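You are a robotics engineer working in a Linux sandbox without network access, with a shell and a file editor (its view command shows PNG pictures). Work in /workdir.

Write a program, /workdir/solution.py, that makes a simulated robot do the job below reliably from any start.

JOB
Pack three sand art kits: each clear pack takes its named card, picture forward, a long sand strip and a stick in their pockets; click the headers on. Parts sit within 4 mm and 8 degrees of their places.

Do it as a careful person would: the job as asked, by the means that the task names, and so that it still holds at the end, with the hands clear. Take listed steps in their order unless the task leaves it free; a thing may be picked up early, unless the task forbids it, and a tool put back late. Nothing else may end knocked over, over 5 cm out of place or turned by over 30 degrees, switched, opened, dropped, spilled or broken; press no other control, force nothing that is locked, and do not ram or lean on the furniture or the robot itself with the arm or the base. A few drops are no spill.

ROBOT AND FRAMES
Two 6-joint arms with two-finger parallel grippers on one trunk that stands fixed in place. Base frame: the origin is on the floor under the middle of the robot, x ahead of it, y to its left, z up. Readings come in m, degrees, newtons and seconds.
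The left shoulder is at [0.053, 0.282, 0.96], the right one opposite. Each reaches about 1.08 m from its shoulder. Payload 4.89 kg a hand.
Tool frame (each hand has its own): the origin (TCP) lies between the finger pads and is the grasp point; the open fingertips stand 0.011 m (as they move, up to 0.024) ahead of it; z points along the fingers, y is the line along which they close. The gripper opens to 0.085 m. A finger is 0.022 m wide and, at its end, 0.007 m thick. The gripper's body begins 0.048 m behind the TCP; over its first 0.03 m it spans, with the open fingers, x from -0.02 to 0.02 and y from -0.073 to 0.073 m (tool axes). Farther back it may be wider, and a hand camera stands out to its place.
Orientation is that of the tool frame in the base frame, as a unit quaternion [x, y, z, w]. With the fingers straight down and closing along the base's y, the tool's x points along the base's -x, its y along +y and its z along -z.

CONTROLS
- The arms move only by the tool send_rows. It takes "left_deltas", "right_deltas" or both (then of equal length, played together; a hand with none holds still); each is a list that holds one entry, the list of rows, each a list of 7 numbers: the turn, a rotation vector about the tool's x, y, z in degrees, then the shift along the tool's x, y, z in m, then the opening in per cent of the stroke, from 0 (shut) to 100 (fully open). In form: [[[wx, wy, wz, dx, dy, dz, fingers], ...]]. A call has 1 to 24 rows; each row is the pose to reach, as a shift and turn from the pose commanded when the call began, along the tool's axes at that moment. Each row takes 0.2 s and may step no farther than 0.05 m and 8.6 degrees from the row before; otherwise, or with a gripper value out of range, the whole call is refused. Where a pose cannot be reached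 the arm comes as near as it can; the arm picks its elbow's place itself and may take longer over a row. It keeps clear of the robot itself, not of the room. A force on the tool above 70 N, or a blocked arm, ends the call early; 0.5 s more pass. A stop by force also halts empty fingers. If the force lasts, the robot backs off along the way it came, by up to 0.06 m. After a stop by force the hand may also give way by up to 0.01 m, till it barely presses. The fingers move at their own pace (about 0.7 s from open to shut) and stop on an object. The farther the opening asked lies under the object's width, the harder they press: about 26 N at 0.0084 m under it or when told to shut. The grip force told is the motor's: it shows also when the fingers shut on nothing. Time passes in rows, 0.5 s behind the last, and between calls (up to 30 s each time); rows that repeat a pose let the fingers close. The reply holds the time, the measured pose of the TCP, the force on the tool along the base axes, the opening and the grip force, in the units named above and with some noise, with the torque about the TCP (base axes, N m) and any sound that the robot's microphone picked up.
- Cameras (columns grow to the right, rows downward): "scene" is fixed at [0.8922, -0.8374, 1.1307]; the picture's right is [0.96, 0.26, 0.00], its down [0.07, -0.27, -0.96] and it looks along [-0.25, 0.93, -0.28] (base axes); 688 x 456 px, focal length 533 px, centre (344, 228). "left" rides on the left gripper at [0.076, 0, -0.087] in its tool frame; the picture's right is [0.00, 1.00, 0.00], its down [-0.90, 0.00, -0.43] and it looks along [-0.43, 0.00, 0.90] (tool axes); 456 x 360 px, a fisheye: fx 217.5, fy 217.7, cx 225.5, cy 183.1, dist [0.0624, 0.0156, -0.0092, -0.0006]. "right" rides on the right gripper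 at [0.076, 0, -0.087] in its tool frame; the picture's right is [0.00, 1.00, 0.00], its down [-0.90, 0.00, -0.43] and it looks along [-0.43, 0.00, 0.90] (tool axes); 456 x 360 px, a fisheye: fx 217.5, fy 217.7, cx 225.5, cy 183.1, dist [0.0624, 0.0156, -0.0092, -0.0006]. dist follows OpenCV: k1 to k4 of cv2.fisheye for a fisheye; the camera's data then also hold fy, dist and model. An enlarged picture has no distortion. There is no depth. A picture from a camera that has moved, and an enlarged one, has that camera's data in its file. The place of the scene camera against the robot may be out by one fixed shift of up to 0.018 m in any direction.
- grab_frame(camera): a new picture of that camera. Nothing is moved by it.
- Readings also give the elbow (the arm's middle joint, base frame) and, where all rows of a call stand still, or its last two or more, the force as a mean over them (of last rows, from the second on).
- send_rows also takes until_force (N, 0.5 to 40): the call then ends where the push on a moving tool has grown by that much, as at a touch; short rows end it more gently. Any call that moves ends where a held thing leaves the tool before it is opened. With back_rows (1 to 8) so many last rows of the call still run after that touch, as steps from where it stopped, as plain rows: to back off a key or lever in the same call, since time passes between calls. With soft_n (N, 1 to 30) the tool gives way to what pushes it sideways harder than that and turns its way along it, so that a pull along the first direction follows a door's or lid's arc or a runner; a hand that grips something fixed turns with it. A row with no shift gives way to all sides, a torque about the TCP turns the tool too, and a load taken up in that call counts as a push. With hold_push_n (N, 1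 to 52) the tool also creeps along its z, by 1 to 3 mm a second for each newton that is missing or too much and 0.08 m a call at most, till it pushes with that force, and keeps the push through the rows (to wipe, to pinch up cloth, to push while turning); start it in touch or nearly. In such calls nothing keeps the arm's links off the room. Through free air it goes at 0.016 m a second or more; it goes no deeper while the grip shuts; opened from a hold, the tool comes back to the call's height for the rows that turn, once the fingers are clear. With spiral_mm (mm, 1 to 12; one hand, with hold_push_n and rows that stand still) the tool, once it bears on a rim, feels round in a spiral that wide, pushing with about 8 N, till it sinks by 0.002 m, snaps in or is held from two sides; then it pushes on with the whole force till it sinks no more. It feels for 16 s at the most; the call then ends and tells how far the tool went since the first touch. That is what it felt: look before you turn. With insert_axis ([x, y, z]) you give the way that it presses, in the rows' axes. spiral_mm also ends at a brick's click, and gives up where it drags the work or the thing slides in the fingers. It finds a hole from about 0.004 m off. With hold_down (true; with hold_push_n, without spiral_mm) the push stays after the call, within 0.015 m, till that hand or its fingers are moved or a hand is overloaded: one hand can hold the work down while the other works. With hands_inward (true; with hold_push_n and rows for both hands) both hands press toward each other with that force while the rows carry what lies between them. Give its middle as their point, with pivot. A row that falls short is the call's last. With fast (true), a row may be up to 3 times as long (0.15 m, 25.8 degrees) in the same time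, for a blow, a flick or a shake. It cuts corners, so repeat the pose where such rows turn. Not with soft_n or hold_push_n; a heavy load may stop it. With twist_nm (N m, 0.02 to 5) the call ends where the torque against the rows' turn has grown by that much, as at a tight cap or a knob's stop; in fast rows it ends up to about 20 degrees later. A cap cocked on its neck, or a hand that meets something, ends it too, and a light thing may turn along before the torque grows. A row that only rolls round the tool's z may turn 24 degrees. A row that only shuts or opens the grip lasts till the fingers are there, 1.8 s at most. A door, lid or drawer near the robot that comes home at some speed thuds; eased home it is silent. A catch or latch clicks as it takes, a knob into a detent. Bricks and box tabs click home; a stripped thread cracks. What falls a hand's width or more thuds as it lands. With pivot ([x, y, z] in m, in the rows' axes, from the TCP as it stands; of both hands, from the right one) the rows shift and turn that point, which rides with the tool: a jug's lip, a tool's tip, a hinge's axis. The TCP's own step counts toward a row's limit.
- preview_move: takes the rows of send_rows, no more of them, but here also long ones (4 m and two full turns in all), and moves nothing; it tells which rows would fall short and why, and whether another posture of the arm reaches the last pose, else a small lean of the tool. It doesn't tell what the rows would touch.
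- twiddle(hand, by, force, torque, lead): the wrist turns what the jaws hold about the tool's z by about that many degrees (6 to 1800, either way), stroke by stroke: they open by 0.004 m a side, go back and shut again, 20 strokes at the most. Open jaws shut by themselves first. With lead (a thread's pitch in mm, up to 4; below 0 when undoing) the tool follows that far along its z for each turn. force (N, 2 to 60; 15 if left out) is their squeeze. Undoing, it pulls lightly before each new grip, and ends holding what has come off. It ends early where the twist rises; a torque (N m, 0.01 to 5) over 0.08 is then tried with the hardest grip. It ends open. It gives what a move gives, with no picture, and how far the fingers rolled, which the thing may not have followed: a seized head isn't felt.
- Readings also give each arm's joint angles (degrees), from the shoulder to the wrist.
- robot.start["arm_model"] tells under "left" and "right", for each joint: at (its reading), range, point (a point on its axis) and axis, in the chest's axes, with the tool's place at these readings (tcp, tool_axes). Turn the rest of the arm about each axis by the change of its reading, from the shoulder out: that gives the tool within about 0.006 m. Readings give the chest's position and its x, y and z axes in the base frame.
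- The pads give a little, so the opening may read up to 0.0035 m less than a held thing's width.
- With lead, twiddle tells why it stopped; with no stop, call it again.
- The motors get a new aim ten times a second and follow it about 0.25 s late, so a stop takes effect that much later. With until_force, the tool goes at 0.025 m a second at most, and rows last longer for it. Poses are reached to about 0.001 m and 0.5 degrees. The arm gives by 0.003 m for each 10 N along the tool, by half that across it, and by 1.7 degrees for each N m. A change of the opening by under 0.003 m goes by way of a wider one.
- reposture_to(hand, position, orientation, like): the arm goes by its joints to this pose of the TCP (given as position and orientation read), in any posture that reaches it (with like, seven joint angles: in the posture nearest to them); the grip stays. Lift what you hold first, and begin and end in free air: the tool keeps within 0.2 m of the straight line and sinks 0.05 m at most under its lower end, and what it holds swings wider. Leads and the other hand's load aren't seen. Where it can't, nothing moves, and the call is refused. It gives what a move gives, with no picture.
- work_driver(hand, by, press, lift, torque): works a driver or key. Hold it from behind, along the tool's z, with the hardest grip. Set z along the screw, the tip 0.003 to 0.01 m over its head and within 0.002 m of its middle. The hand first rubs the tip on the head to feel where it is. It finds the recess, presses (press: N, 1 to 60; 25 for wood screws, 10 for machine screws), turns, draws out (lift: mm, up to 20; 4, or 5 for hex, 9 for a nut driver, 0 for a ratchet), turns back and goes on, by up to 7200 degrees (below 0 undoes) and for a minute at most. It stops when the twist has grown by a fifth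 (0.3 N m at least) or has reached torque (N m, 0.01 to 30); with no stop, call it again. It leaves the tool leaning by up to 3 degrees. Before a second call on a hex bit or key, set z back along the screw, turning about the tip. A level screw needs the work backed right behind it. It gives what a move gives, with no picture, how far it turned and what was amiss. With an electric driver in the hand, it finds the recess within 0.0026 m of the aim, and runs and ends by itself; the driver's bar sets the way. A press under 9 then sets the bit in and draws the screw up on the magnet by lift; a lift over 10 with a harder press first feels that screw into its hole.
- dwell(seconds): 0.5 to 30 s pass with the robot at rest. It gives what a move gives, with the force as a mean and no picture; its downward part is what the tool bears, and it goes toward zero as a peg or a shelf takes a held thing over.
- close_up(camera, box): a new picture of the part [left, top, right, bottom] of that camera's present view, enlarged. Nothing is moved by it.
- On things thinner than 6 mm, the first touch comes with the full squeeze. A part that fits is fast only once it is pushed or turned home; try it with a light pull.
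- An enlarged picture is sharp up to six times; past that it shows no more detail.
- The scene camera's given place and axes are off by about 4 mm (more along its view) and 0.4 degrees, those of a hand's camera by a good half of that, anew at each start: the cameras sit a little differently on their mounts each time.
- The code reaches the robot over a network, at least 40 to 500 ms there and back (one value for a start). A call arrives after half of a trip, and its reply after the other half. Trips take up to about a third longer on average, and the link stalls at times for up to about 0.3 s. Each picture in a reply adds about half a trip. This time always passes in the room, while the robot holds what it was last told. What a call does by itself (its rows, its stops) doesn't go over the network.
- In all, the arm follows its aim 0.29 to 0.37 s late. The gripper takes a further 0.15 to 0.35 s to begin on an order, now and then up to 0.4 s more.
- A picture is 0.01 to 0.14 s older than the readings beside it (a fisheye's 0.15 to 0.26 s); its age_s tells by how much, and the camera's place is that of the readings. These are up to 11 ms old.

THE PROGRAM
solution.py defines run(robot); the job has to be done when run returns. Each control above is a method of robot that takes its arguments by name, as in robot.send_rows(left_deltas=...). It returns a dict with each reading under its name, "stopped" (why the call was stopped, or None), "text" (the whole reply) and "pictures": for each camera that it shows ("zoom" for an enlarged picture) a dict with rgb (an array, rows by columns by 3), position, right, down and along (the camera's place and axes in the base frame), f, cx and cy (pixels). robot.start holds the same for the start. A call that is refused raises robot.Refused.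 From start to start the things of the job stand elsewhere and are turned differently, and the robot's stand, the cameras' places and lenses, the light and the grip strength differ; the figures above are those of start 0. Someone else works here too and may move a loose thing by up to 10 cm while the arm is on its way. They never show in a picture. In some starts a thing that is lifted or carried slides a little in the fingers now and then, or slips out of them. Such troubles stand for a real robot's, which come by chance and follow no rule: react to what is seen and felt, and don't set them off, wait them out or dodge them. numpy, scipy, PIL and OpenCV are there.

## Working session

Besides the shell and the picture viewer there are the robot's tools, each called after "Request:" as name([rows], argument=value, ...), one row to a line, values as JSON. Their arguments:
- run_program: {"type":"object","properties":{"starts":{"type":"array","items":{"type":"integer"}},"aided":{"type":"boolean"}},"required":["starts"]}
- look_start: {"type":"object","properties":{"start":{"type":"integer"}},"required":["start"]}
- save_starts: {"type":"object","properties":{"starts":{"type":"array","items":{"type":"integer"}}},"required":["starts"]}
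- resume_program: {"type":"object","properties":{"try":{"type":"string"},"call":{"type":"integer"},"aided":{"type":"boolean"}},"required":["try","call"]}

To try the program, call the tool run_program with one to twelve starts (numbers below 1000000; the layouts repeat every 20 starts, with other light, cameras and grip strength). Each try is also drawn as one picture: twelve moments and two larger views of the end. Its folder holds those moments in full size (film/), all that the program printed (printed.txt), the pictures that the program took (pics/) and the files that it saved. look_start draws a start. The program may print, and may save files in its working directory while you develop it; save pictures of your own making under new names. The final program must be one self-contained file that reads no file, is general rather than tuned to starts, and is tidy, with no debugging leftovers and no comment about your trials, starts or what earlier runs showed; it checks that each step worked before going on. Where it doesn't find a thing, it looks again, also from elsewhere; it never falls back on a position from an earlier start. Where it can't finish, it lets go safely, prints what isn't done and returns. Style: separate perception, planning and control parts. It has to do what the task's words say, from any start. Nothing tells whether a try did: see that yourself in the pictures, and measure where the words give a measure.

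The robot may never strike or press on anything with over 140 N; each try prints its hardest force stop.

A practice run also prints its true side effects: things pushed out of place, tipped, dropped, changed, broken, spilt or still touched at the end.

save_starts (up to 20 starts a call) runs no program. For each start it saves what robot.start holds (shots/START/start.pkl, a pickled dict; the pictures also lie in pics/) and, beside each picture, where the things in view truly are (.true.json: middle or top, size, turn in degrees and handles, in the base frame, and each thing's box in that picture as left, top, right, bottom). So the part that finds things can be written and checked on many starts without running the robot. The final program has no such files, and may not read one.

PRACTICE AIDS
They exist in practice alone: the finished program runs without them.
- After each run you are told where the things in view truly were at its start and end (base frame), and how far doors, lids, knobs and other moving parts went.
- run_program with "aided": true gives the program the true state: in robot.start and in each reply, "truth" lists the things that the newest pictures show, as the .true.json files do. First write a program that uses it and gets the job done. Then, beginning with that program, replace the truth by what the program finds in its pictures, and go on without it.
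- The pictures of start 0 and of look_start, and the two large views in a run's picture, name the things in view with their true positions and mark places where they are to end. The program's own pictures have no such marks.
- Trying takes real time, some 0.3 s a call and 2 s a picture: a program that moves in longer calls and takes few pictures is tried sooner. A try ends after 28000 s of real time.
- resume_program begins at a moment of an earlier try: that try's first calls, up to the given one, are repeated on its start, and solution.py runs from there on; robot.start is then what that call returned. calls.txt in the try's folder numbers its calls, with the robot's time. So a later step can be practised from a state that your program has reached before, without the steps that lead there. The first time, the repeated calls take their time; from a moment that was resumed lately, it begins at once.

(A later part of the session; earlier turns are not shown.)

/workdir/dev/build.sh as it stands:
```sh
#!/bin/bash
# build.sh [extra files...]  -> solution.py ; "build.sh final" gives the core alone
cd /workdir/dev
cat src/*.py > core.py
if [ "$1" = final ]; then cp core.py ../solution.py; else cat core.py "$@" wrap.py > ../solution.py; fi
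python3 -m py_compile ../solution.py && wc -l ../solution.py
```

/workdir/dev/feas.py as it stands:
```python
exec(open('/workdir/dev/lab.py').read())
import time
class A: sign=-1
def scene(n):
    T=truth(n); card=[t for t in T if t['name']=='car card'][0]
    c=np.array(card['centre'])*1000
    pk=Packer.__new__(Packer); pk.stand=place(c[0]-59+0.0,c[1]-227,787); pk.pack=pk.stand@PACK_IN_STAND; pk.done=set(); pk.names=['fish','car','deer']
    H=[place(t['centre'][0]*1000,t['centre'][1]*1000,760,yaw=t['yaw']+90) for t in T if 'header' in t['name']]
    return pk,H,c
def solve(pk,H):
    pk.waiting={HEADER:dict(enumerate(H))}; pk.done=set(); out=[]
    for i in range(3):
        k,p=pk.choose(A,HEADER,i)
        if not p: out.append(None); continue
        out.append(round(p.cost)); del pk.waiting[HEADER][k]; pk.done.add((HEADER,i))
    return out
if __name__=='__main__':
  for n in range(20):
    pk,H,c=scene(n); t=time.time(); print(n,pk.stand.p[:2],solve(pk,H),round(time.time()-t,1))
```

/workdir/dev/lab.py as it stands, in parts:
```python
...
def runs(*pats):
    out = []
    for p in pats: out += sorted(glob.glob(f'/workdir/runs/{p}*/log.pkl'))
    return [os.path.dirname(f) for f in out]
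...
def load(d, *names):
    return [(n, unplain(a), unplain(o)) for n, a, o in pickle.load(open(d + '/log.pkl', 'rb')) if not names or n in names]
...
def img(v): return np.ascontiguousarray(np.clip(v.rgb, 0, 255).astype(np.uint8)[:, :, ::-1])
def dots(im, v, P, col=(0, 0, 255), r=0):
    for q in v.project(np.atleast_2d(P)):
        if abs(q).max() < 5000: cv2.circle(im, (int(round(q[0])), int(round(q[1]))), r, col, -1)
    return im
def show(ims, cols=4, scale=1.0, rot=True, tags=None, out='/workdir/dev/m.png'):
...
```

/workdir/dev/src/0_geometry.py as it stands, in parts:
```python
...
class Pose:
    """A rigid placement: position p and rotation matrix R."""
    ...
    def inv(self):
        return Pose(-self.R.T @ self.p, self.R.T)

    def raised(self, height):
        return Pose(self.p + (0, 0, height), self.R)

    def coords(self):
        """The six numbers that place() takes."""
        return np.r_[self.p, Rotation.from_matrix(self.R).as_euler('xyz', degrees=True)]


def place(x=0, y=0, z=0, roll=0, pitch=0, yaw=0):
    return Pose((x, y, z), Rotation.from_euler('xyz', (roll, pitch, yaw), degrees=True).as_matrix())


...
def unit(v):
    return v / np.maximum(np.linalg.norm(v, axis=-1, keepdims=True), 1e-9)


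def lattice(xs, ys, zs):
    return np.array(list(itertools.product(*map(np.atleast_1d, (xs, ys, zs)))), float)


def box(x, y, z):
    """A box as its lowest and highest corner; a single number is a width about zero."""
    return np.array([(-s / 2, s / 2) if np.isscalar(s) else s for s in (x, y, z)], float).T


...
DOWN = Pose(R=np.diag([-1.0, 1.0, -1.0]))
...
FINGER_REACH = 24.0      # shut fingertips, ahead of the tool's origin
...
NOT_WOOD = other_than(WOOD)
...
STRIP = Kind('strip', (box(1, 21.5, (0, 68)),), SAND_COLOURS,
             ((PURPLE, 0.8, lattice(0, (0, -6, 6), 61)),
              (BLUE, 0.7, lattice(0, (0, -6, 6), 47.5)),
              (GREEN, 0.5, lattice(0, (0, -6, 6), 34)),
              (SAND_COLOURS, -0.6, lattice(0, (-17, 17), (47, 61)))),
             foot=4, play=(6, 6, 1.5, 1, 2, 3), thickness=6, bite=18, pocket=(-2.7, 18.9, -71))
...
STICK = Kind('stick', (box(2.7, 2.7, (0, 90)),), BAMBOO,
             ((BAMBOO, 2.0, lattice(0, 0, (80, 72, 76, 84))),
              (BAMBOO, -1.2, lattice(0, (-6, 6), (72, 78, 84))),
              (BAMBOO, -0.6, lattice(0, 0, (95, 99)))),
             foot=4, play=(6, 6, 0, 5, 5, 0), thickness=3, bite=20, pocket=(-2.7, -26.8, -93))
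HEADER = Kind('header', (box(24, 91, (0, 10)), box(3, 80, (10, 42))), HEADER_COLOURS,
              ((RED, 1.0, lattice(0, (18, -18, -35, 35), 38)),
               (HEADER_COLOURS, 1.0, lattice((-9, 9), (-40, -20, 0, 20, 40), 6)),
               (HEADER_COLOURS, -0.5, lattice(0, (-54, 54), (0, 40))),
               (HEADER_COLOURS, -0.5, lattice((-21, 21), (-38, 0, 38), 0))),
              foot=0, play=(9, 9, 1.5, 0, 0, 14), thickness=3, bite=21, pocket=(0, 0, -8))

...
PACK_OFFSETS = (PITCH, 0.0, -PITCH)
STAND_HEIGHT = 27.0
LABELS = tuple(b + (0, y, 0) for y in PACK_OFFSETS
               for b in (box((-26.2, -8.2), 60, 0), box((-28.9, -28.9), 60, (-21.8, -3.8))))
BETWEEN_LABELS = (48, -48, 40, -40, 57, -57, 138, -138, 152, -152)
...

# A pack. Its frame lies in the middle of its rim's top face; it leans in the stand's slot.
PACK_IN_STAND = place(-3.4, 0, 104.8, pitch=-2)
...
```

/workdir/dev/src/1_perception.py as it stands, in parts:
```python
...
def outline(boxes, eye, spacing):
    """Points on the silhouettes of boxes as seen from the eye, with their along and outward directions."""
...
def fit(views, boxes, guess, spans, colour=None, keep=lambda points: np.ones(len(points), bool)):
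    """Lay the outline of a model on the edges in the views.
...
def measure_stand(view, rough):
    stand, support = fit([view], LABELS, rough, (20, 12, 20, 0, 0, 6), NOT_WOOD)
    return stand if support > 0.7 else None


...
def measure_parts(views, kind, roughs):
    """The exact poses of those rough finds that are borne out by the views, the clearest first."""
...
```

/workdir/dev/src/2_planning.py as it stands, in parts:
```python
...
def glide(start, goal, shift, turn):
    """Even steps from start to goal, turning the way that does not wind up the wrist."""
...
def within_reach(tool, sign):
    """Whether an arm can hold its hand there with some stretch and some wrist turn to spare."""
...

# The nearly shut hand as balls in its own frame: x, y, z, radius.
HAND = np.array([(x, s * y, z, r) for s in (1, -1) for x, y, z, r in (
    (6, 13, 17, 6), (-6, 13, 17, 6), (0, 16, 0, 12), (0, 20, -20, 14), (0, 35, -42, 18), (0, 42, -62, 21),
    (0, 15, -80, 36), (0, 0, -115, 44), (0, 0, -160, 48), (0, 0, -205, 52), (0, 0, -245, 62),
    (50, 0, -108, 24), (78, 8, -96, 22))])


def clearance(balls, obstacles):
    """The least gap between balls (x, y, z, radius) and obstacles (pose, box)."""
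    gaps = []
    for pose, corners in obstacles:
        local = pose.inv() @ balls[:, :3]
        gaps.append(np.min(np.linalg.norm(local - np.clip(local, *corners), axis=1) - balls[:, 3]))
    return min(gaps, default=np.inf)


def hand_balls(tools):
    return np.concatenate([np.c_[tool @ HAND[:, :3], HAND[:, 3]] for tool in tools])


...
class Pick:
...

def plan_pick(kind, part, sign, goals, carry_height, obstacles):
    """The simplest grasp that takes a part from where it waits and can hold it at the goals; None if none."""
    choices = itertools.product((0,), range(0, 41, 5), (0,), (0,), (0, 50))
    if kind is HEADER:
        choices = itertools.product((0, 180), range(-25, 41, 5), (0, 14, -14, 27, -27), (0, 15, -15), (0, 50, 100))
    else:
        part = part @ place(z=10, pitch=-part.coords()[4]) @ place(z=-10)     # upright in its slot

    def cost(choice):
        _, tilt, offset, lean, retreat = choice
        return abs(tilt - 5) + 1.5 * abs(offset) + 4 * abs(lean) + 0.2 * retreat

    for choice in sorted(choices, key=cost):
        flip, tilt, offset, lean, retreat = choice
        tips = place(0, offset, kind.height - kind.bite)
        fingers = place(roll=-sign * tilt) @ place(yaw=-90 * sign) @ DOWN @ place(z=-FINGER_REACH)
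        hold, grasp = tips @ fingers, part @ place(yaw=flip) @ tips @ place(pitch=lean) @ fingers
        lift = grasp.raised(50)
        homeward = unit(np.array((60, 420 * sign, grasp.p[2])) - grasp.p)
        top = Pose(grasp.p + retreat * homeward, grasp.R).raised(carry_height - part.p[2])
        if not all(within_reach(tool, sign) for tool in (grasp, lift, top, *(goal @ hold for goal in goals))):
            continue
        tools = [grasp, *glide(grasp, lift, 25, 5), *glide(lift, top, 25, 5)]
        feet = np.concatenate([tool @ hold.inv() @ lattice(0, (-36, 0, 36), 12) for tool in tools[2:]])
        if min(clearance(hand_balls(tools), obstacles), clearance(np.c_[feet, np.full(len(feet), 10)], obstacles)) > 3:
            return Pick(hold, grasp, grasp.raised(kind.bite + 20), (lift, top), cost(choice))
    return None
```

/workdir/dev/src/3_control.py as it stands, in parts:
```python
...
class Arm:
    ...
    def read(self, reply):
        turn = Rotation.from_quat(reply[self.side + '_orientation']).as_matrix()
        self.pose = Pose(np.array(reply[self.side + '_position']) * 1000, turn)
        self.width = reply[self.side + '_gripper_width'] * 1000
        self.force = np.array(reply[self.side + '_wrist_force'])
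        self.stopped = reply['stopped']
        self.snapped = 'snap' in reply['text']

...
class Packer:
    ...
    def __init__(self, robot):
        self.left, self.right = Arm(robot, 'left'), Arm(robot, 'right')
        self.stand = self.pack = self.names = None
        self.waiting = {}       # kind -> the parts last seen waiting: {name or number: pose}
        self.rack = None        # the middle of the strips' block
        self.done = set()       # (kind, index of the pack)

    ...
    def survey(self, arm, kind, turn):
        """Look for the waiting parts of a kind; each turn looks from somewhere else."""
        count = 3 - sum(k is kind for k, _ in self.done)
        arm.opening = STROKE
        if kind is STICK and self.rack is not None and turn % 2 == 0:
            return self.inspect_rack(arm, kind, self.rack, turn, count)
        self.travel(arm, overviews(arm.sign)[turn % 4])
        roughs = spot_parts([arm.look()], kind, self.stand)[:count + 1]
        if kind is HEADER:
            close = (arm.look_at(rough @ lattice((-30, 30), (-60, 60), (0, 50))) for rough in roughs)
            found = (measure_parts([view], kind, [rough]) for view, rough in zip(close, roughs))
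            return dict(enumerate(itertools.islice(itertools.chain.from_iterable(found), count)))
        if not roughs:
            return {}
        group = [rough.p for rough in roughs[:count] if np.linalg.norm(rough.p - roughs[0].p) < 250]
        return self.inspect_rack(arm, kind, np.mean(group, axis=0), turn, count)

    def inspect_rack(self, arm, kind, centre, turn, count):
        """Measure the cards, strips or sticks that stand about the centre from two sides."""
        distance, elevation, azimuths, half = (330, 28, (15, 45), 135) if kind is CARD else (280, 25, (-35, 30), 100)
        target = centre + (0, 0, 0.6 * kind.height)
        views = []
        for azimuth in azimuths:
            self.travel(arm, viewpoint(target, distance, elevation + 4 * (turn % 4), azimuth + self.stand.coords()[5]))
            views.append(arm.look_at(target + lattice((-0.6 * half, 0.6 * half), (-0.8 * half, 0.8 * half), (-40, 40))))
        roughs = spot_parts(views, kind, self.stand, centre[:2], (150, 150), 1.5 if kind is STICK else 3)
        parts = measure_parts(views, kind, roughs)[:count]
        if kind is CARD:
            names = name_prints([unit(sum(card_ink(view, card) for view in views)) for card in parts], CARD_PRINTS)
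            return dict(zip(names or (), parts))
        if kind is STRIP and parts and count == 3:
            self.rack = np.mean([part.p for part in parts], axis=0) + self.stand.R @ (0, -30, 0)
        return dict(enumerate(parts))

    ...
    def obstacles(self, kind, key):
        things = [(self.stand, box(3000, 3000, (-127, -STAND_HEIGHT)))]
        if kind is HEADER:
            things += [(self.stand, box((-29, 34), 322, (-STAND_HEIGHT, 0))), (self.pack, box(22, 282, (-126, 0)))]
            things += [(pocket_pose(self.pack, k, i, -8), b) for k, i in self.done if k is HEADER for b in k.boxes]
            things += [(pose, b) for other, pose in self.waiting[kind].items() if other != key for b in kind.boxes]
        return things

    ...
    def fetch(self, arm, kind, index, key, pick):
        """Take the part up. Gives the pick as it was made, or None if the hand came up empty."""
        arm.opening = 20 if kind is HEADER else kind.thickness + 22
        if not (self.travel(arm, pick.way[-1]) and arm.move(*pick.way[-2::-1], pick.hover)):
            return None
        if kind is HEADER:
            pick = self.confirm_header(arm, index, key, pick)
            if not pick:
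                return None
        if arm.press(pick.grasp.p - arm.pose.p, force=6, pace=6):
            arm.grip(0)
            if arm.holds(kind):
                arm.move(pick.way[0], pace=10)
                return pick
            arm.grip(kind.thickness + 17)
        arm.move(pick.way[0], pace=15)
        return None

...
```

View /workdir/dev/m.png

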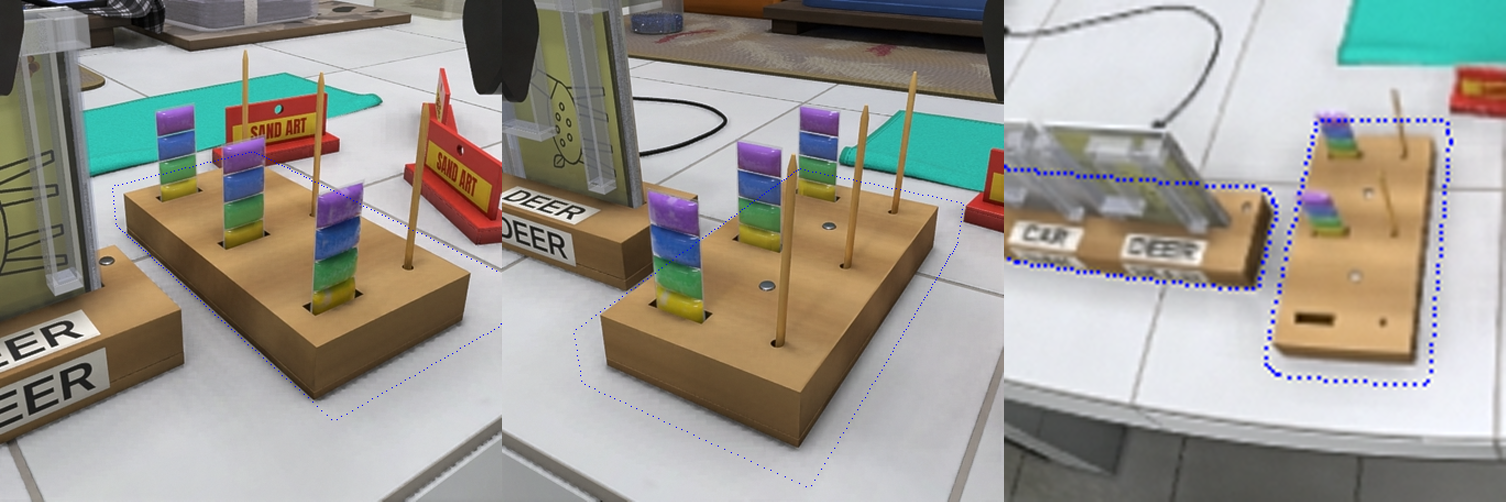

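```bash
cd /workdir/dev; python3 - <<'E'
import re
def sub(f, a, b):
    s=open(f).read(); assert s.count(a)>=1, (f,a); s=s.replace(a,b,1); open(f,'w').write(s)
G,P,L,C=['src/'+x for x in ('0_geometry.py','1_perception.py','2_planning.py','3_control.py')]
sub(G,"STAND_HEIGHT = 27.0\n","STAND_HEIGHT = 27.0\nSTAND = box((-29, 33), 318, (-STAND_HEIGHT, 0))\n")
sub(G,"# A pack. Its frame","# The block that holds strips and sticks. Its frame lies at the foot of the middle strip.\nBLOCK = box(160, (-60, 26), (-4, 18))\n\n# A pack. Its frame")
sub(G,"play=(9, 9, 1.5, 0, 0, 14)","play=(10, 16, 1.5, 0, 0, 14)")
sub(P,"""    stand, support = fit([view], LABELS, rough, (20, 12, 20, 0, 0, 6), NOT_WOOD)
    return stand if support > 0.7 else None""","""    fits = (fit([view], LABELS, rough @ place(yaw=turn), (22, 14, 22, 0, 0, 4), NOT_WOOD) for turn in (0, -6, 6, -12, 12))
    return next((stand for stand, support in fits if support > 0.7), None)""")
s=open(L).read()
i=s.index('# The nearly shut hand'); j=s.index('def clearance')
s=s[:i]+'''# The nearly shut hand as balls in its own frame: x, y, z, radius.
HAND = np.array([(x, s * y, z, r) for s in (1, -1) for x, y, z, r in (
    (7, 9, 20, 4), (-7, 9, 20, 4), (5, 11, 11, 7), (-5, 11, 11, 7), (0, 13, 0, 12), (0, 17, -20, 14),
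    (0, 33, -42, 18), (0, 42, -62, 21), (0, 15, -80, 36), (0, 0, -115, 44), (0, 0, -160, 48), (0, 0, -205, 52),
    (0, 0, -245, 62), (50, 0, -108, 24), (78, 8, -96, 22))])


'''+s[j:]
i=s.index('def plan_pick')
s=s[:i]+'''def grasp_choices(kind):
    """Ways to take a part, the plainest first: cost, flip, tilt in the pads' plane, offset, bite, lean, retreat."""
    ranges = (0,), range(0, 41, 5), (0,), (kind.bite,), (0,), (0, 50)
    if kind is HEADER:
        ranges = (0, 180), range(-25, 46, 5), (0, 14, -14, 26, -26, 33, -33), (kind.bite, 13), (0, 15, -15), (0, 50, 100)
    return sorted((abs(tilt - 5) + 1.5 * abs(offset) + 2 * (kind.bite - bite) + 4 * abs(lean) + 0.2 * retreat,
                   flip, tilt, offset, bite, lean, retreat)
                  for flip, tilt, offset, bite, lean, retreat in itertools.product(*ranges))


def plan_pick(kind, part, sign, goals, carry_height, obstacles):
    """The simplest grasp that takes a part from where it waits and can hold it at the goals; None if none."""
    if kind is not HEADER:
        part = part @ place(z=10, pitch=-part.coords()[4]) @ place(z=-10)     # upright in its slot
    for cost, flip, tilt, offset, bite, lean, retreat in grasp_choices(kind):
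        tips = place(0, offset, kind.height - bite)
        fingers = place(roll=-sign * tilt) @ place(yaw=-90 * sign) @ DOWN @ place(z=-FINGER_REACH)
        hold, grasp = tips @ fingers, part @ place(yaw=flip) @ tips @ place(pitch=lean) @ fingers
        if clearance(hand_balls([grasp]), obstacles) < 2:
            continue
        lift = grasp.raised(50)
        homeward = unit(np.array((60, 420 * sign, grasp.p[2])) - grasp.p)
        top = Pose(grasp.p + retreat * homeward, grasp.R).raised(carry_height - part.p[2])
        if not all(within_reach(tool, sign) for tool in (grasp, lift, top, *(goal @ hold for goal in goals))):
            continue
        tools = glide(grasp, lift, 13, 5) + glide(lift, top, 25, 5)
        feet = np.concatenate([tool @ hold.inv() @ lattice(0, (-36, 0, 36), 12) for tool in tools[3:]])
        if clearance(np.r_[hand_balls(tools), np.c_[feet, np.full(len(feet), 10)]], obstacles) > 2:
            return Pick(hold, grasp, grasp.raised(bite + 20), (lift, top), cost)
    return None
'''
open(L,'w').write(s)
sub(C,"things += [(self.stand, box((-29, 34), 322, (-STAND_HEIGHT, 0))), (self.pack, box(22, 282, (-126, 0)))]","things += [(self.stand, STAND), (self.pack, box(22, 282, (-126, 0)))]\n            things += [(self.block, BLOCK)] if self.block else []")
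sub(C,"self.rack = None        # the middle of the strips' block","self.block = None       # the block that holds strips and sticks")
sub(C,"""if kind is STICK and self.rack is not None and turn % 2 == 0:
            return self.inspect_rack(arm, kind, self.rack, turn, count)""","""if kind is STICK and self.block and turn % 2 == 0:
            return self.inspect_rack(arm, kind, self.block @ (0, -30, 0), turn, count)""")
sub(C,"""        if kind is STRIP and parts and count == 3:
            self.rack = np.mean([part.p for part in parts], axis=0) + self.stand.R @ (0, -30, 0)""","""        if kind is STRIP and parts and count == 3:
            self.block = place(*np.mean([part.coords() for part in parts], axis=0))""")
sub(C,"arm.opening = 20 if kind is HEADER","arm.opening = 13 if kind is HEADER")
E
sed -i "s/pk.done=set(); pk.names/pk.done=set(); pk.block=place(c[0]-53,c[1]-437,764); pk.names/" feas.py; python3 feas.py | awk '{printf "%s; ", $0}'; echo
cat > t1.py <<'E'
exec(open('/workdir/dev/lab.py').read())
import time
L=load(runs('013')[0],'measure_parts')
V=L[1][1][0]+L[2][1][0]; c=Pose(np.mean([p.p for p in L[1][2]],0))
ims=[]
for v in V[:2]:
    im=img(v); dots(im,v,c@outline([BLOCK],c.inv()@v.camera.p,2.5)[0],(255,0,0)); st=place(707,114,787); dots(im,v,st@outline([STAND],st.inv()@v.camera.p,3)[0],(255,0,0));ims.append(im)
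show(ims,3,1.0)
for n,a,o in L[3:]: print([p.coords() for p in measure_parts(*a)])
for n,a,o in load(runs('013')[0],'measure_stand'):
    t=time.time(); r=measure_stand(*a); print(r and r.coords(),time.time()-t)
E
python3 t1.py
```

```text
0 [756. 115.] [15, 0, 0] 0.2; 1 [706. 115.] [0, 0, 0] 0.1; 2 [706.  15.] [0, 0, 0] 0.1; 3 [656. -35.] [0, 0, 0] 0.1; 4 [806.  15.] [5, 0, 20] 0.2; 5 [806. -85.] [0, 5, 10] 0.1; 6 [706. 115.] [0, 0, 0] 0.1; 7 [806.  65.] [15, 0, 0] 0.2; 8 [756.  15.] [0, 0, 0] 0.1; 9 [656. -35.] [0, 0, 0] 0.1; 10 [706.  65.] [0, 0, 5] 0.1; 11 [706.  15.] [0, 0, 35] 0.4; 12 [756. -35.] [0, 0, 0] 0.1; 13 [756. -85.] [0, 0, 0] 0.1; 14 [756.  15.] [0, 0, 0] 0.1; 15 [806. -35.] [0, 5, 61] 1.3; 16 [856.  15.] [25, 5, 0] 0.4; 17 [706. 115.] [0, 0, 0] 0.1; 18 [806.  65.] [15, 0, 65] 1.6; 19 [706.  65.] [0, 0, 0] 0.1; 
[array([ 835.08, -209.87,  759.4 ,    0.  ,    0.  ,   -7.43])]
[array([ 804.86, -347.8 ,  759.93,    0.  ,    0.  ,   42.26])]
[array([ 709.67, -246.28,  759.57,    0.  ,    0.  ,   66.21])]
[array([ 802.68, -344.54,  758.56,    0.  ,    0.  ,   41.92])]
[706.87 114.19 787.13   0.     0.     0.15] 0.3233039379119873
[707.1  114.19 786.97   0.     0.     0.11] 0.3228902816772461
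[707.1  114.18 786.78   0.     0.     0.12] 0.3264164924621582
[707.13 113.85 786.94   0.     0.     0.07] 0.33441996574401855
```

View /workdir/dev/m.png

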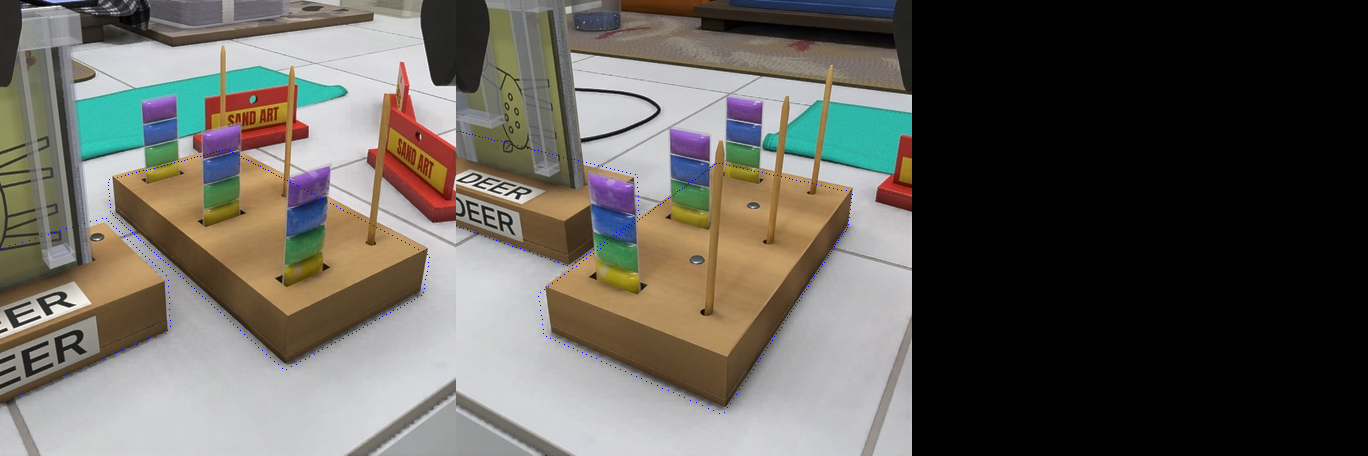

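```bash
cd /workdir/dev; ./build.sh spy.py
```

```text
1093 ../solution.py
```

Request:
run_program(starts=[0,18,15,16])

```text
start 0: the program ran to its end; ended at 616 s after 356 calls; force stops 0; side effects: none; picture: runs/014_start0/film.png
truly, at the start (base frame, m): fish card middle [0.759, 0.42, 0.824], turned -90.0 degrees; car card middle [0.815, 0.342, 0.824], turned -90.0 degrees; deer card middle [0.703, 0.498, 0.824], turned -90.0 degrees; long sand strip middle [0.702, -0.095, 0.798], turned -90.0 degrees; long bamboo stick middle [0.704, -0.139, 0.809], turned -90.0 degrees; long sand strip middle [0.762, -0.095, 0.798], turned -90.0 degrees; long bamboo stick middle [0.764, -0.139, 0.809], turned -90.0 degrees; long sand strip middle [0.822, -0.095, 0.798], turned -90.0 degrees; long bamboo stick middle [0.824, -0.139, 0.809], turned -90.0 degrees; red header middle [0.881, -0.175, 0.781], turned -116.0 degrees; red header middle [0.893, -0.309, 0.781], turned 95.0 degrees; red header middle [0.756, -0.225, 0.781], turned 57.0 degrees; clear triple pack middle [0.756, 0.115, 0.829], turned -90.0 degrees
truly, at the end (base frame, m): fish card middle [0.76, 0.212, 0.83], turned -90.0 degrees; car card middle [0.76, 0.115, 0.83], turned -90.0 degrees; deer card middle [0.76, 0.016, 0.83], turned -90.0 degrees; long sand strip middle [0.751, 0.231, 0.855], turned -90.0 degrees; long bamboo stick middle [0.751, 0.185, 0.844], turned -90.0 degrees; long sand strip middle [0.751, 0.133, 0.855], turned -90.0 degrees; long bamboo stick middle [0.752, 0.087, 0.844], turned -90.0 degrees; long sand strip middle [0.75, 0.037, 0.855], turned -90.0 degrees; red header middle [0.753, 0.114, 0.905], turned -90.0 degrees; red header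 middle [0.753, 0.017, 0.905], turned 90.0 degrees; red header middle [0.753, 0.211, 0.905], turned 90.0 degrees; clear triple pack middle [0.756, 0.114, 0.829], turned -90.0 degrees

start 18: the program ran to its end; ended at 729 s after 377 calls; force stops 0; side effects: none; picture: runs/014_start18/film.png
truly, at the start (base frame, m): fish card middle [0.809, 0.37, 0.824], turned -90.0 degrees; car card middle [0.865, 0.292, 0.824], turned -90.0 degrees; deer card middle [0.753, 0.448, 0.824], turned -90.0 degrees; long sand strip middle [0.752, -0.145, 0.798], turned -90.0 degrees; long bamboo stick middle [0.754, -0.189, 0.809], turned -90.0 degrees; long sand strip middle [0.812, -0.145, 0.798], turned -90.0 degrees; long bamboo stick middle [0.814, -0.189, 0.809], turned -90.0 degrees; long sand strip middle [0.872, -0.145, 0.798], turned -90.0 degrees; long bamboo stick middle [0.874, -0.189, 0.809], turned -90.0 degrees; red header middle [0.794, -0.316, 0.781], turned -57.0 degrees; red header middle [0.805, -0.106, 0.781], turned 179.0 degrees; red header middle [0.92, -0.348, 0.781], turned 113.0 degrees; clear triple pack middle [0.806, 0.065, 0.829], turned -90.0 degrees
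truly, at the end (base frame, m): fish card middle [0.81, 0.162, 0.83], turned -90.0 degrees; car card middle [0.81, 0.066, 0.83], turned -90.0 degrees; deer card middle [0.811, -0.03, 0.83], turned -90.0 degrees; long sand strip middle [0.801, 0.183, 0.855], turned -90.0 degrees; long bamboo stick middle [0.802, 0.136, 0.844], turned -89.0 degrees; long sand strip middle [0.801, 0.085, 0.855], turned -90.0 degrees; long bamboo stick middle [0.803, 0.04, 0.844], turned -87.0 degrees; long sand strip middle [0.802, -0.013, 0.855], turned -87.0 degrees; red header middle [0.803, 0.162, 0.905], turned -90.0 degrees; red header middle [0.803, -0.032, 0.905], turned -90.0 degrees; red header middle [0.803, 0.065, 0.905], turned -90.0 degrees

start 15: the program ran to its end; ended at 752 s after 353 calls; force stops 0; side effects: none; picture: runs/014_start15/film.png
truly, at the start (base frame, m): fish card middle [0.809, 0.27, 0.824], turned -90.0 degrees; car card middle [0.865, 0.192, 0.824], turned -90.0 degrees; deer card middle [0.753, 0.348, 0.824], turned -90.0 degrees; long sand strip middle [0.752, -0.245, 0.798], turned -90.0 degrees; long bamboo stick middle [0.754, -0.289, 0.809], turned -90.0 degrees; long sand strip middle [0.812, -0.245, 0.798], turned -90.0 degrees; long bamboo stick middle [0.814, -0.289, 0.809], turned -90.0 degrees; long sand strip middle [0.872, -0.245, 0.798], turned -90.0 degrees; long bamboo stick middle [0.874, -0.289, 0.809], turned -90.0 degrees; red header middle [0.849, -0.466, 0.781], turned 71.0 degrees; red header middle [0.929, -0.165, 0.781], turned 19.0 degrees; red header middle [0.756, -0.132, 0.781], turned -98.0 degrees
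truly, at the end (base frame, m): fish card middle [0.81, 0.063, 0.83], turned -90.0 degrees; car card middle [0.809, -0.035, 0.83], turned -90.0 degrees; deer card middle [0.81, -0.132, 0.83], turned -89.0 degrees; long sand strip middle [0.8, 0.08, 0.855], turned -92.0 degrees; long bamboo stick middle [0.802, 0.036, 0.844], turned -89.0 degrees; long sand strip middle [0.8, -0.016, 0.855], turned -90.0 degrees; long bamboo stick middle [0.802, -0.061, 0.844], turned -90.0 degrees; long sand strip middle [0.8, -0.114, 0.855], turned -89.0 degrees; long bamboo stick middle [0.801, -0.16, 0.844], turned -90.0 degrees; red header middle [0.801, 0.062, 0.905], turned 90.0 degrees; red header middle [0.801, -0.132, 0.905], turned 90.0 degrees; red header middle [0.801, -0.035, 0.905], turned -90.0 degrees; bottle middle [0.82, 0.561, 0.778], turned 180.0 degrees
truly, parts that move: yellow tray right inner wall turns from 90 (shut) to 0 (open) degrees: 0 at the start, 0 to 0 on the way, 0 at the end

start 16: the program ran to its end; ended at 605 s after 350 calls; force stops 0; side effects: none; picture: runs/014_start16/film.png
truly, at the start (base frame, m): fish card middle [0.859, 0.32, 0.824], turned -90.0 degrees; car card middle [0.915, 0.242, 0.824], turned -90.0 degrees; deer card middle [0.803, 0.398, 0.824], turned -90.0 degrees; long sand strip middle [0.802, -0.195, 0.798], turned -90.0 degrees; long bamboo stick middle [0.804, -0.239, 0.809], turned -90.0 degrees; long sand strip middle [0.862, -0.195, 0.798], turned -90.0 degrees; long bamboo stick middle [0.864, -0.239, 0.809], turned -90.0 degrees; long sand strip middle [0.922, -0.195, 0.798], turned -90.0 degrees; long bamboo stick middle [0.924, -0.239, 0.809], turned -90.0 degrees; red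 header middle [0.922, -0.413, 0.781], turned 95.0 degrees; red header middle [0.849, -0.407, 0.781], turned -87.0 degrees; red header middle [0.791, -0.369, 0.781], turned -108.0 degrees
truly, at the end (base frame, m): fish card middle [0.859, 0.113, 0.83], turned -90.0 degrees; car card middle [0.86, 0.014, 0.83], turned -90.0 degrees; deer card middle [0.859, -0.08, 0.83], turned -90.0 degrees; long sand strip middle [0.85, 0.133, 0.855], turned -90.0 degrees; long bamboo stick middle [0.851, 0.085, 0.844], turned -91.0 degrees; long sand strip middle [0.851, 0.033, 0.855], turned -90.0 degrees; long bamboo stick middle [0.851, -0.011, 0.844], turned -91.0 degrees; long sand strip middle [0.85, -0.062, 0.855], turned -91.0 degrees; red header middle [0.851, -0.082, 0.905], turned -90.0 degrees; red header middle [0.852, 0.015, 0.905], turned -90.0 degrees; red header middle [0.852, 0.112, 0.905], turned -90.0 degrees
truly, parts that move: yellow tray right inner wall turns from 90 (shut) to 0 (open) degrees: 0 at the start, 0 to 0 on the way, 0 at the end
```

```bash
cd /workdir/runs; for d in 014*; do echo "== $d $(cat $d/printed.txt)"; grep -c lined $d/said.txt; grep -E "NOT HELD|FAILED|PUT BACK|short|survey|!" $d/said.txt | grep -v "heard: snap" | cut -c1-190; done
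```

```text
== 014_start0 
12
33 survey card 0 {'fish': [763.0, 421.0, 0.0], 'car': [819.0, 342.0, 1.0], 'deer': [707.0, 499.0, 1.0]}
195 survey strip 0 {0: [822.0, -95.0, -0.0], 1: [762.0, -95.0, -0.0], 2: [702.0, -95.0, 0.0]}
247     ! right [762.  -96.5 885.7] 0.1 stopped in row 7 (right hand): the held thing left the tool; the commanded pose is now the measured one
247     short right [762.  -96.5 885.7 179.9   4.9 -90.2] [ 762.1  -97.4  886.3 -180.     5.   -90.4]
250   NOT HELD strip [762.  -96.5 885.6] 0.1
263 survey strip 0 {0: [822.0, -95.0, -1.0], 1: [762.0, -96.0, 1.0]}
354 survey stick 0 {0: [822.0, -137.0, 0.0], 1: [762.0, -137.0, 0.0], 2: [702.0, -137.0, 0.0]}
478 survey header 0 {0: [895.0, -310.0, 5.0], 1: [882.0, -176.0, -26.0], 2: [757.0, -225.0, -33.0]}
== 014_start15 
12
43 survey card 0 {'fish': [813.0, 270.0, -0.0], 'car': [868.0, 192.0, -0.0], 'deer': [757.0, 347.0, -0.0]}
224 survey strip 0 {0: [872.0, -245.0, 0.0], 1: [812.0, -245.0, 1.0], 2: [751.0, -245.0, 1.0]}
401 survey stick 0 {0: [873.0, -287.0, 0.0], 1: [813.0, -287.0, 0.0], 2: [752.0, -288.0, 0.0]}
562 survey header 0 {0: [757.0, -133.0, -8.0], 1: [851.0, -467.0, -19.0]}
673 survey header 0 {}
679 survey header 1 {0: [931.0, -165.0, -71.0]}
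733     ! right [ 801.3 -128.4  928.8] 3.5 stopped in row 9 (right hand): the force on the tool changed by as much as was asked; the commanded pose now lies on the row's lin
741     short right [ 799.8 -129.6  967.  -178.    10.1  -89.6] [ 800.6 -132.3  974.3 -177.6   10.5  -89.5]
== 014_start16 
12
22     short right [ 738.4   19.9 1009.   180.     9.4  179.7] [ 737.1   16.  1002.7  180.     9.5  180. ]
33 survey card 0 {'fish': [862.0, 320.0, 0.0], 'deer': [805.0, 398.0, 0.0], 'car': [918.0, 243.0, 0.0]}
185 survey strip 0 {0: [862.0, -196.0, 0.0], 1: [922.0, -196.0, 0.0], 2: [802.0, -196.0, 1.0]}
317 survey stick 0 {0: [923.0, -238.0, 0.0], 1: [863.0, -238.0, 0.0], 2: [803.0, -238.0, 0.0]}
438 survey header 0 {0: [850.0, -409.0, 3.0], 1: [923.0, -414.0, 5.0], 2: [791.0, -371.0, -18.0]}
448   FETCH FAILED
452 survey header 0 {0: [791.0, -463.0, -20.0], 1: [922.0, -414.0, 5.0], 2: [849.0, -409.0, 3.0]}
== 014_start18 
13
38 survey card 0 {'fish': [813.0, 369.0, -0.0], 'car': [868.0, 290.0, -0.0], 'deer': [757.0, 448.0, 0.0]}
218 survey strip 0 {0: [872.0, -146.0, 0.0], 1: [812.0, -146.0, 0.0], 2: [751.0, -146.0, 1.0]}
367 survey stick 0 {0: [872.0, -188.0, 0.0], 1: [812.0, -188.0, 0.0], 2: [752.0, -188.0, 0.0]}
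531 survey header 0 {0: [922.0, -350.0, 24.0], 1: [795.0, -317.0, 34.0]}
575     ! right [801.7 153.3 932.2] 3.6 stopped in row 8 (right hand): the force on the tool changed by as much as was asked; the commanded pose now lies on the row's lin
661 survey header 0 {}
666 survey header 1 {0: [806.0, -107.0, -90.0]}
720     short right [ 803.1  -62.9  977.1 -178.4   15.1  -89.9] [ 802.9  -62.1  985.8 -178.4   15.1  -89.9]
```

View /workdir/runs/014_start18/film.png

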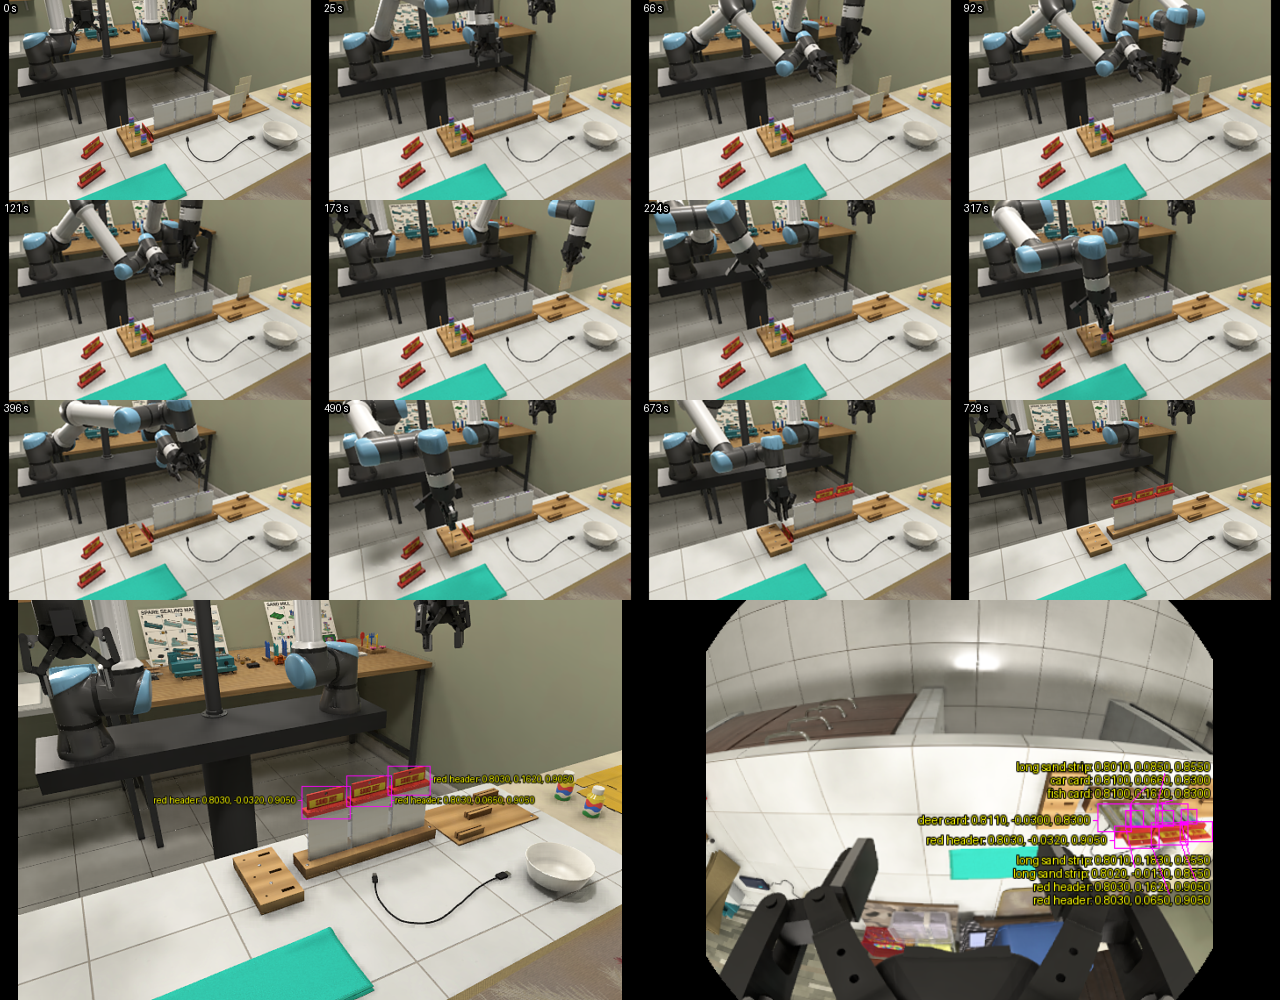

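```bash
cd /workdir/runs; for d in 014*; do echo "== $d"; grep -E "lined" $d/said.txt | sed -E 's/ +/ /g' | cut -c1-140 | awk 'NR%3==1'; grep -E "sink (11|16)" $d/said.txt | cut -c1-100; done; sed -n '/^5[3-9]/p' 014_start18/said.txt | cut -c1-150 | head -14
cd /workdir/dev; cat > t1.py <<'E'
exec(open('/workdir/dev/lab.py').read())
ims=[]
for d in runs('014'):
    S=load(d,'seated')
    for k in (1,2,5,8,11): ims+= [S[k][1][0]]
    for k in (1,2,5): ims+= [S[k][1][1]]
show(ims,8,0.47)
E
python3 t1.py
```

```text
== 014_start0
63 lined (0, 0) [ 0.3 -0. 3.8 -0.3 -0. -0.3] slid [-0.1 -2.5 -2.6 -0. -0. -0. ] pack [-2.2 0.1]
223 lined (0, 0) [-0.5 0.1 3. 0.2 0.3 0. ] slid [-0.2 0.5 2.7 -0. 0. -0. ] pack [-2.5 -0. ]
381 lined (0, 0) [-0.5 0.7 3.2 0. -0. 0.1] slid [ 0.1 -0.6 -0.2 0.1 0. -0. ] pack [-2.7 -0. ]
511 lined (0, 0) [ 0.4 -1.7 3.6 0.2 0.2 -0. ] slid [ 0.4 -1.5 1.4 0.3 0. -0.3] pack [-4.4 -0. ]
514   sink 11.0 7.7 [0.1 3.1 7.4] True x 0.7
558   sink 11.0 7.5 [ 0.3 -1.5  4. ] True x 0.3
604   sink 11.0 7.7 [0.2 3.  5.2] True x 0.7
== 014_start15
90 lined (0, 0) [ 0.1 -0.2 3.1 -0.1 0.1 -0.1] slid [-0.3 1.6 -0.3 0.1 0.1 0. ] pack [-2.9 -0. ]
259 lined (0, 0) [-0.4 0.5 3.3 -0.1 0.3 -0.2] slid [ 0.6 -1.7 2.9 -0.5 0. 0. ] pack [-4.3 0.1]
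437 lined (0, 0) [-0.4 0.2 4.4 -0.4 -0. -0.2] slid [ 1. 0.8 0.7 -0.1 0. -0. ] pack [-4.3 0.1]
603 lined (0, 0) [-0.3 0.2 3.1 -0.4 -0.3 -0.1] slid [ 0.3 -2.4 3. 0. 0. -0.1] pack [-5. 0.]
607   sink 11.0 7.9 [ 0.  -1.8  4.5] True x 1.3
658   sink 11.0 7.8 [ 0.1 -3.9  5.4] True x 0.9
733   sink 11.0 4.9 [-0.5 -0.2  0.3] False x 0.7
737   sink 16.0 9.0 [-0.6 -5.3 14.1] True x 1.0
== 014_start16
73 lined (0, 0) [-0.6 0.8 3.7 0.1 0.2 -0.4] slid [ 0.1 -1.6 -1.5 0.3 -0. -0. ] pack [-1.8 0.1]
214 lined (0, 0) [0.6 0.7 3.6 0.2 0.1 0.2] slid [-0. -2.4 3.3 -0.4 0. -0. ] pack [-4.3 -0.1]
342 lined (0, 0) [-0.3 0.6 3.8 0. 0. -0.1] slid [-0. 0.6 -1.1 0.4 0. -0. ] pack [-4.1 -0.2]
487 lined (0, 0) [ 0.7 0.1 2.8 -0.3 -0.3 -0. ] slid [ 0.4 -0.5 -4.2 -0.8 0. 0.1] pack [-4.2 -0.1]
490   sink 11.0 7.9 [-0.9 -0.7  5.5] True x 1.4
545   sink 11.0 7.4 [ 0.6 -0.1  5.9] True x -0.1
593   sink 11.0 7.6 [ 0.7 -3.5  3.2] True x -0.0
== 014_start18
82 lined (0, 0) [ 0.1 -0.3 3.3 0. -0.2 -0.2] slid [ 0. -1.8 1. -0.2 0.1 -0. ] pack [-2.4 -0.2]
249 lined (0, 0) [-0.1 -0.2 2.5 0.6 0.2 -0. ] slid [ 0.6 0.5 -2.4 0.1 0. 0. ] pack [-2.8 -0. ]
410 lined (0, 0) [-0.3 0.3 3. -0.3 0.3 0.1] slid [ 0.2 0.1 -0.3 0.1 0. 0. ] pack [-3.5 0. ]
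571 lined (0, 0) [-0.4 0.3 3.1 -0.3 -0.3 -0.1] slid [ 0.5 -1.3 2.8 -0.1 -0. -0. ] pack [-3.3 0. ]
709 lined (0, 0) [ 0.3 3.6 0.3 -0.1 -0.1 -0.2] slid [ 0.4 -0.9 -2.1 -0.4 -0. 0.1] pack [-2. 0.]
575   sink 11.0 -0.0 [ 0.2 -0.2  2. ] False x 1.1
591   sink 11.0 7.9 [-0.6 -1.2  6.4] True x 0.6
648   sink 11.0 7.6 [-0.3  1.2  0.9] True x 0.8
713   sink 11.0 9.5 [-1.4 -0.6  2.7] False x 1.2
715   sink 16.0 10.1 [-1.2 -1.6 12.9] True x 1.7
54   grip 1.3 [-1.1  0.3  0.4]
531 survey header 0 {0: [922.0, -350.0, 24.0], 1: [795.0, -317.0, 34.0]}
531 choose header 0 15 [ 795.  -317.5  759.6    0.     0.    33.6]
548   grip 3.6 [-0.2 -0.5 -0.1]
571   lined (0, 0) [-0.4  0.3  3.1 -0.3 -0.3 -0.1] slid [ 0.5 -1.3  2.8 -0.1 -0.  -0. ] pack [-3.3  0. ]
575     ! right [801.7 153.3 932.2] 3.6 stopped in row 8 (right hand): the force on the tool changed by as much as was asked; the commanded pose now l
575   sink 11.0 -0.0 [ 0.2 -0.2  2. ] False x 1.1
587   lined (0, 0) [ 0.3 -0.1  3.2  0.1  0.1 -0.2] slid [-0.1 -3.  -0.1  0.3 -0.   0. ] pack [-3.1  0. ]
591     ! right [802.  156.2 924.4] 3.6 heard: snap
591   sink 11.0 7.9 [-0.6 -1.2  6.4] True x 0.6
599 choose header 1 0 [ 921.8 -350.3  759.4    0.     0.    23.9]
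```

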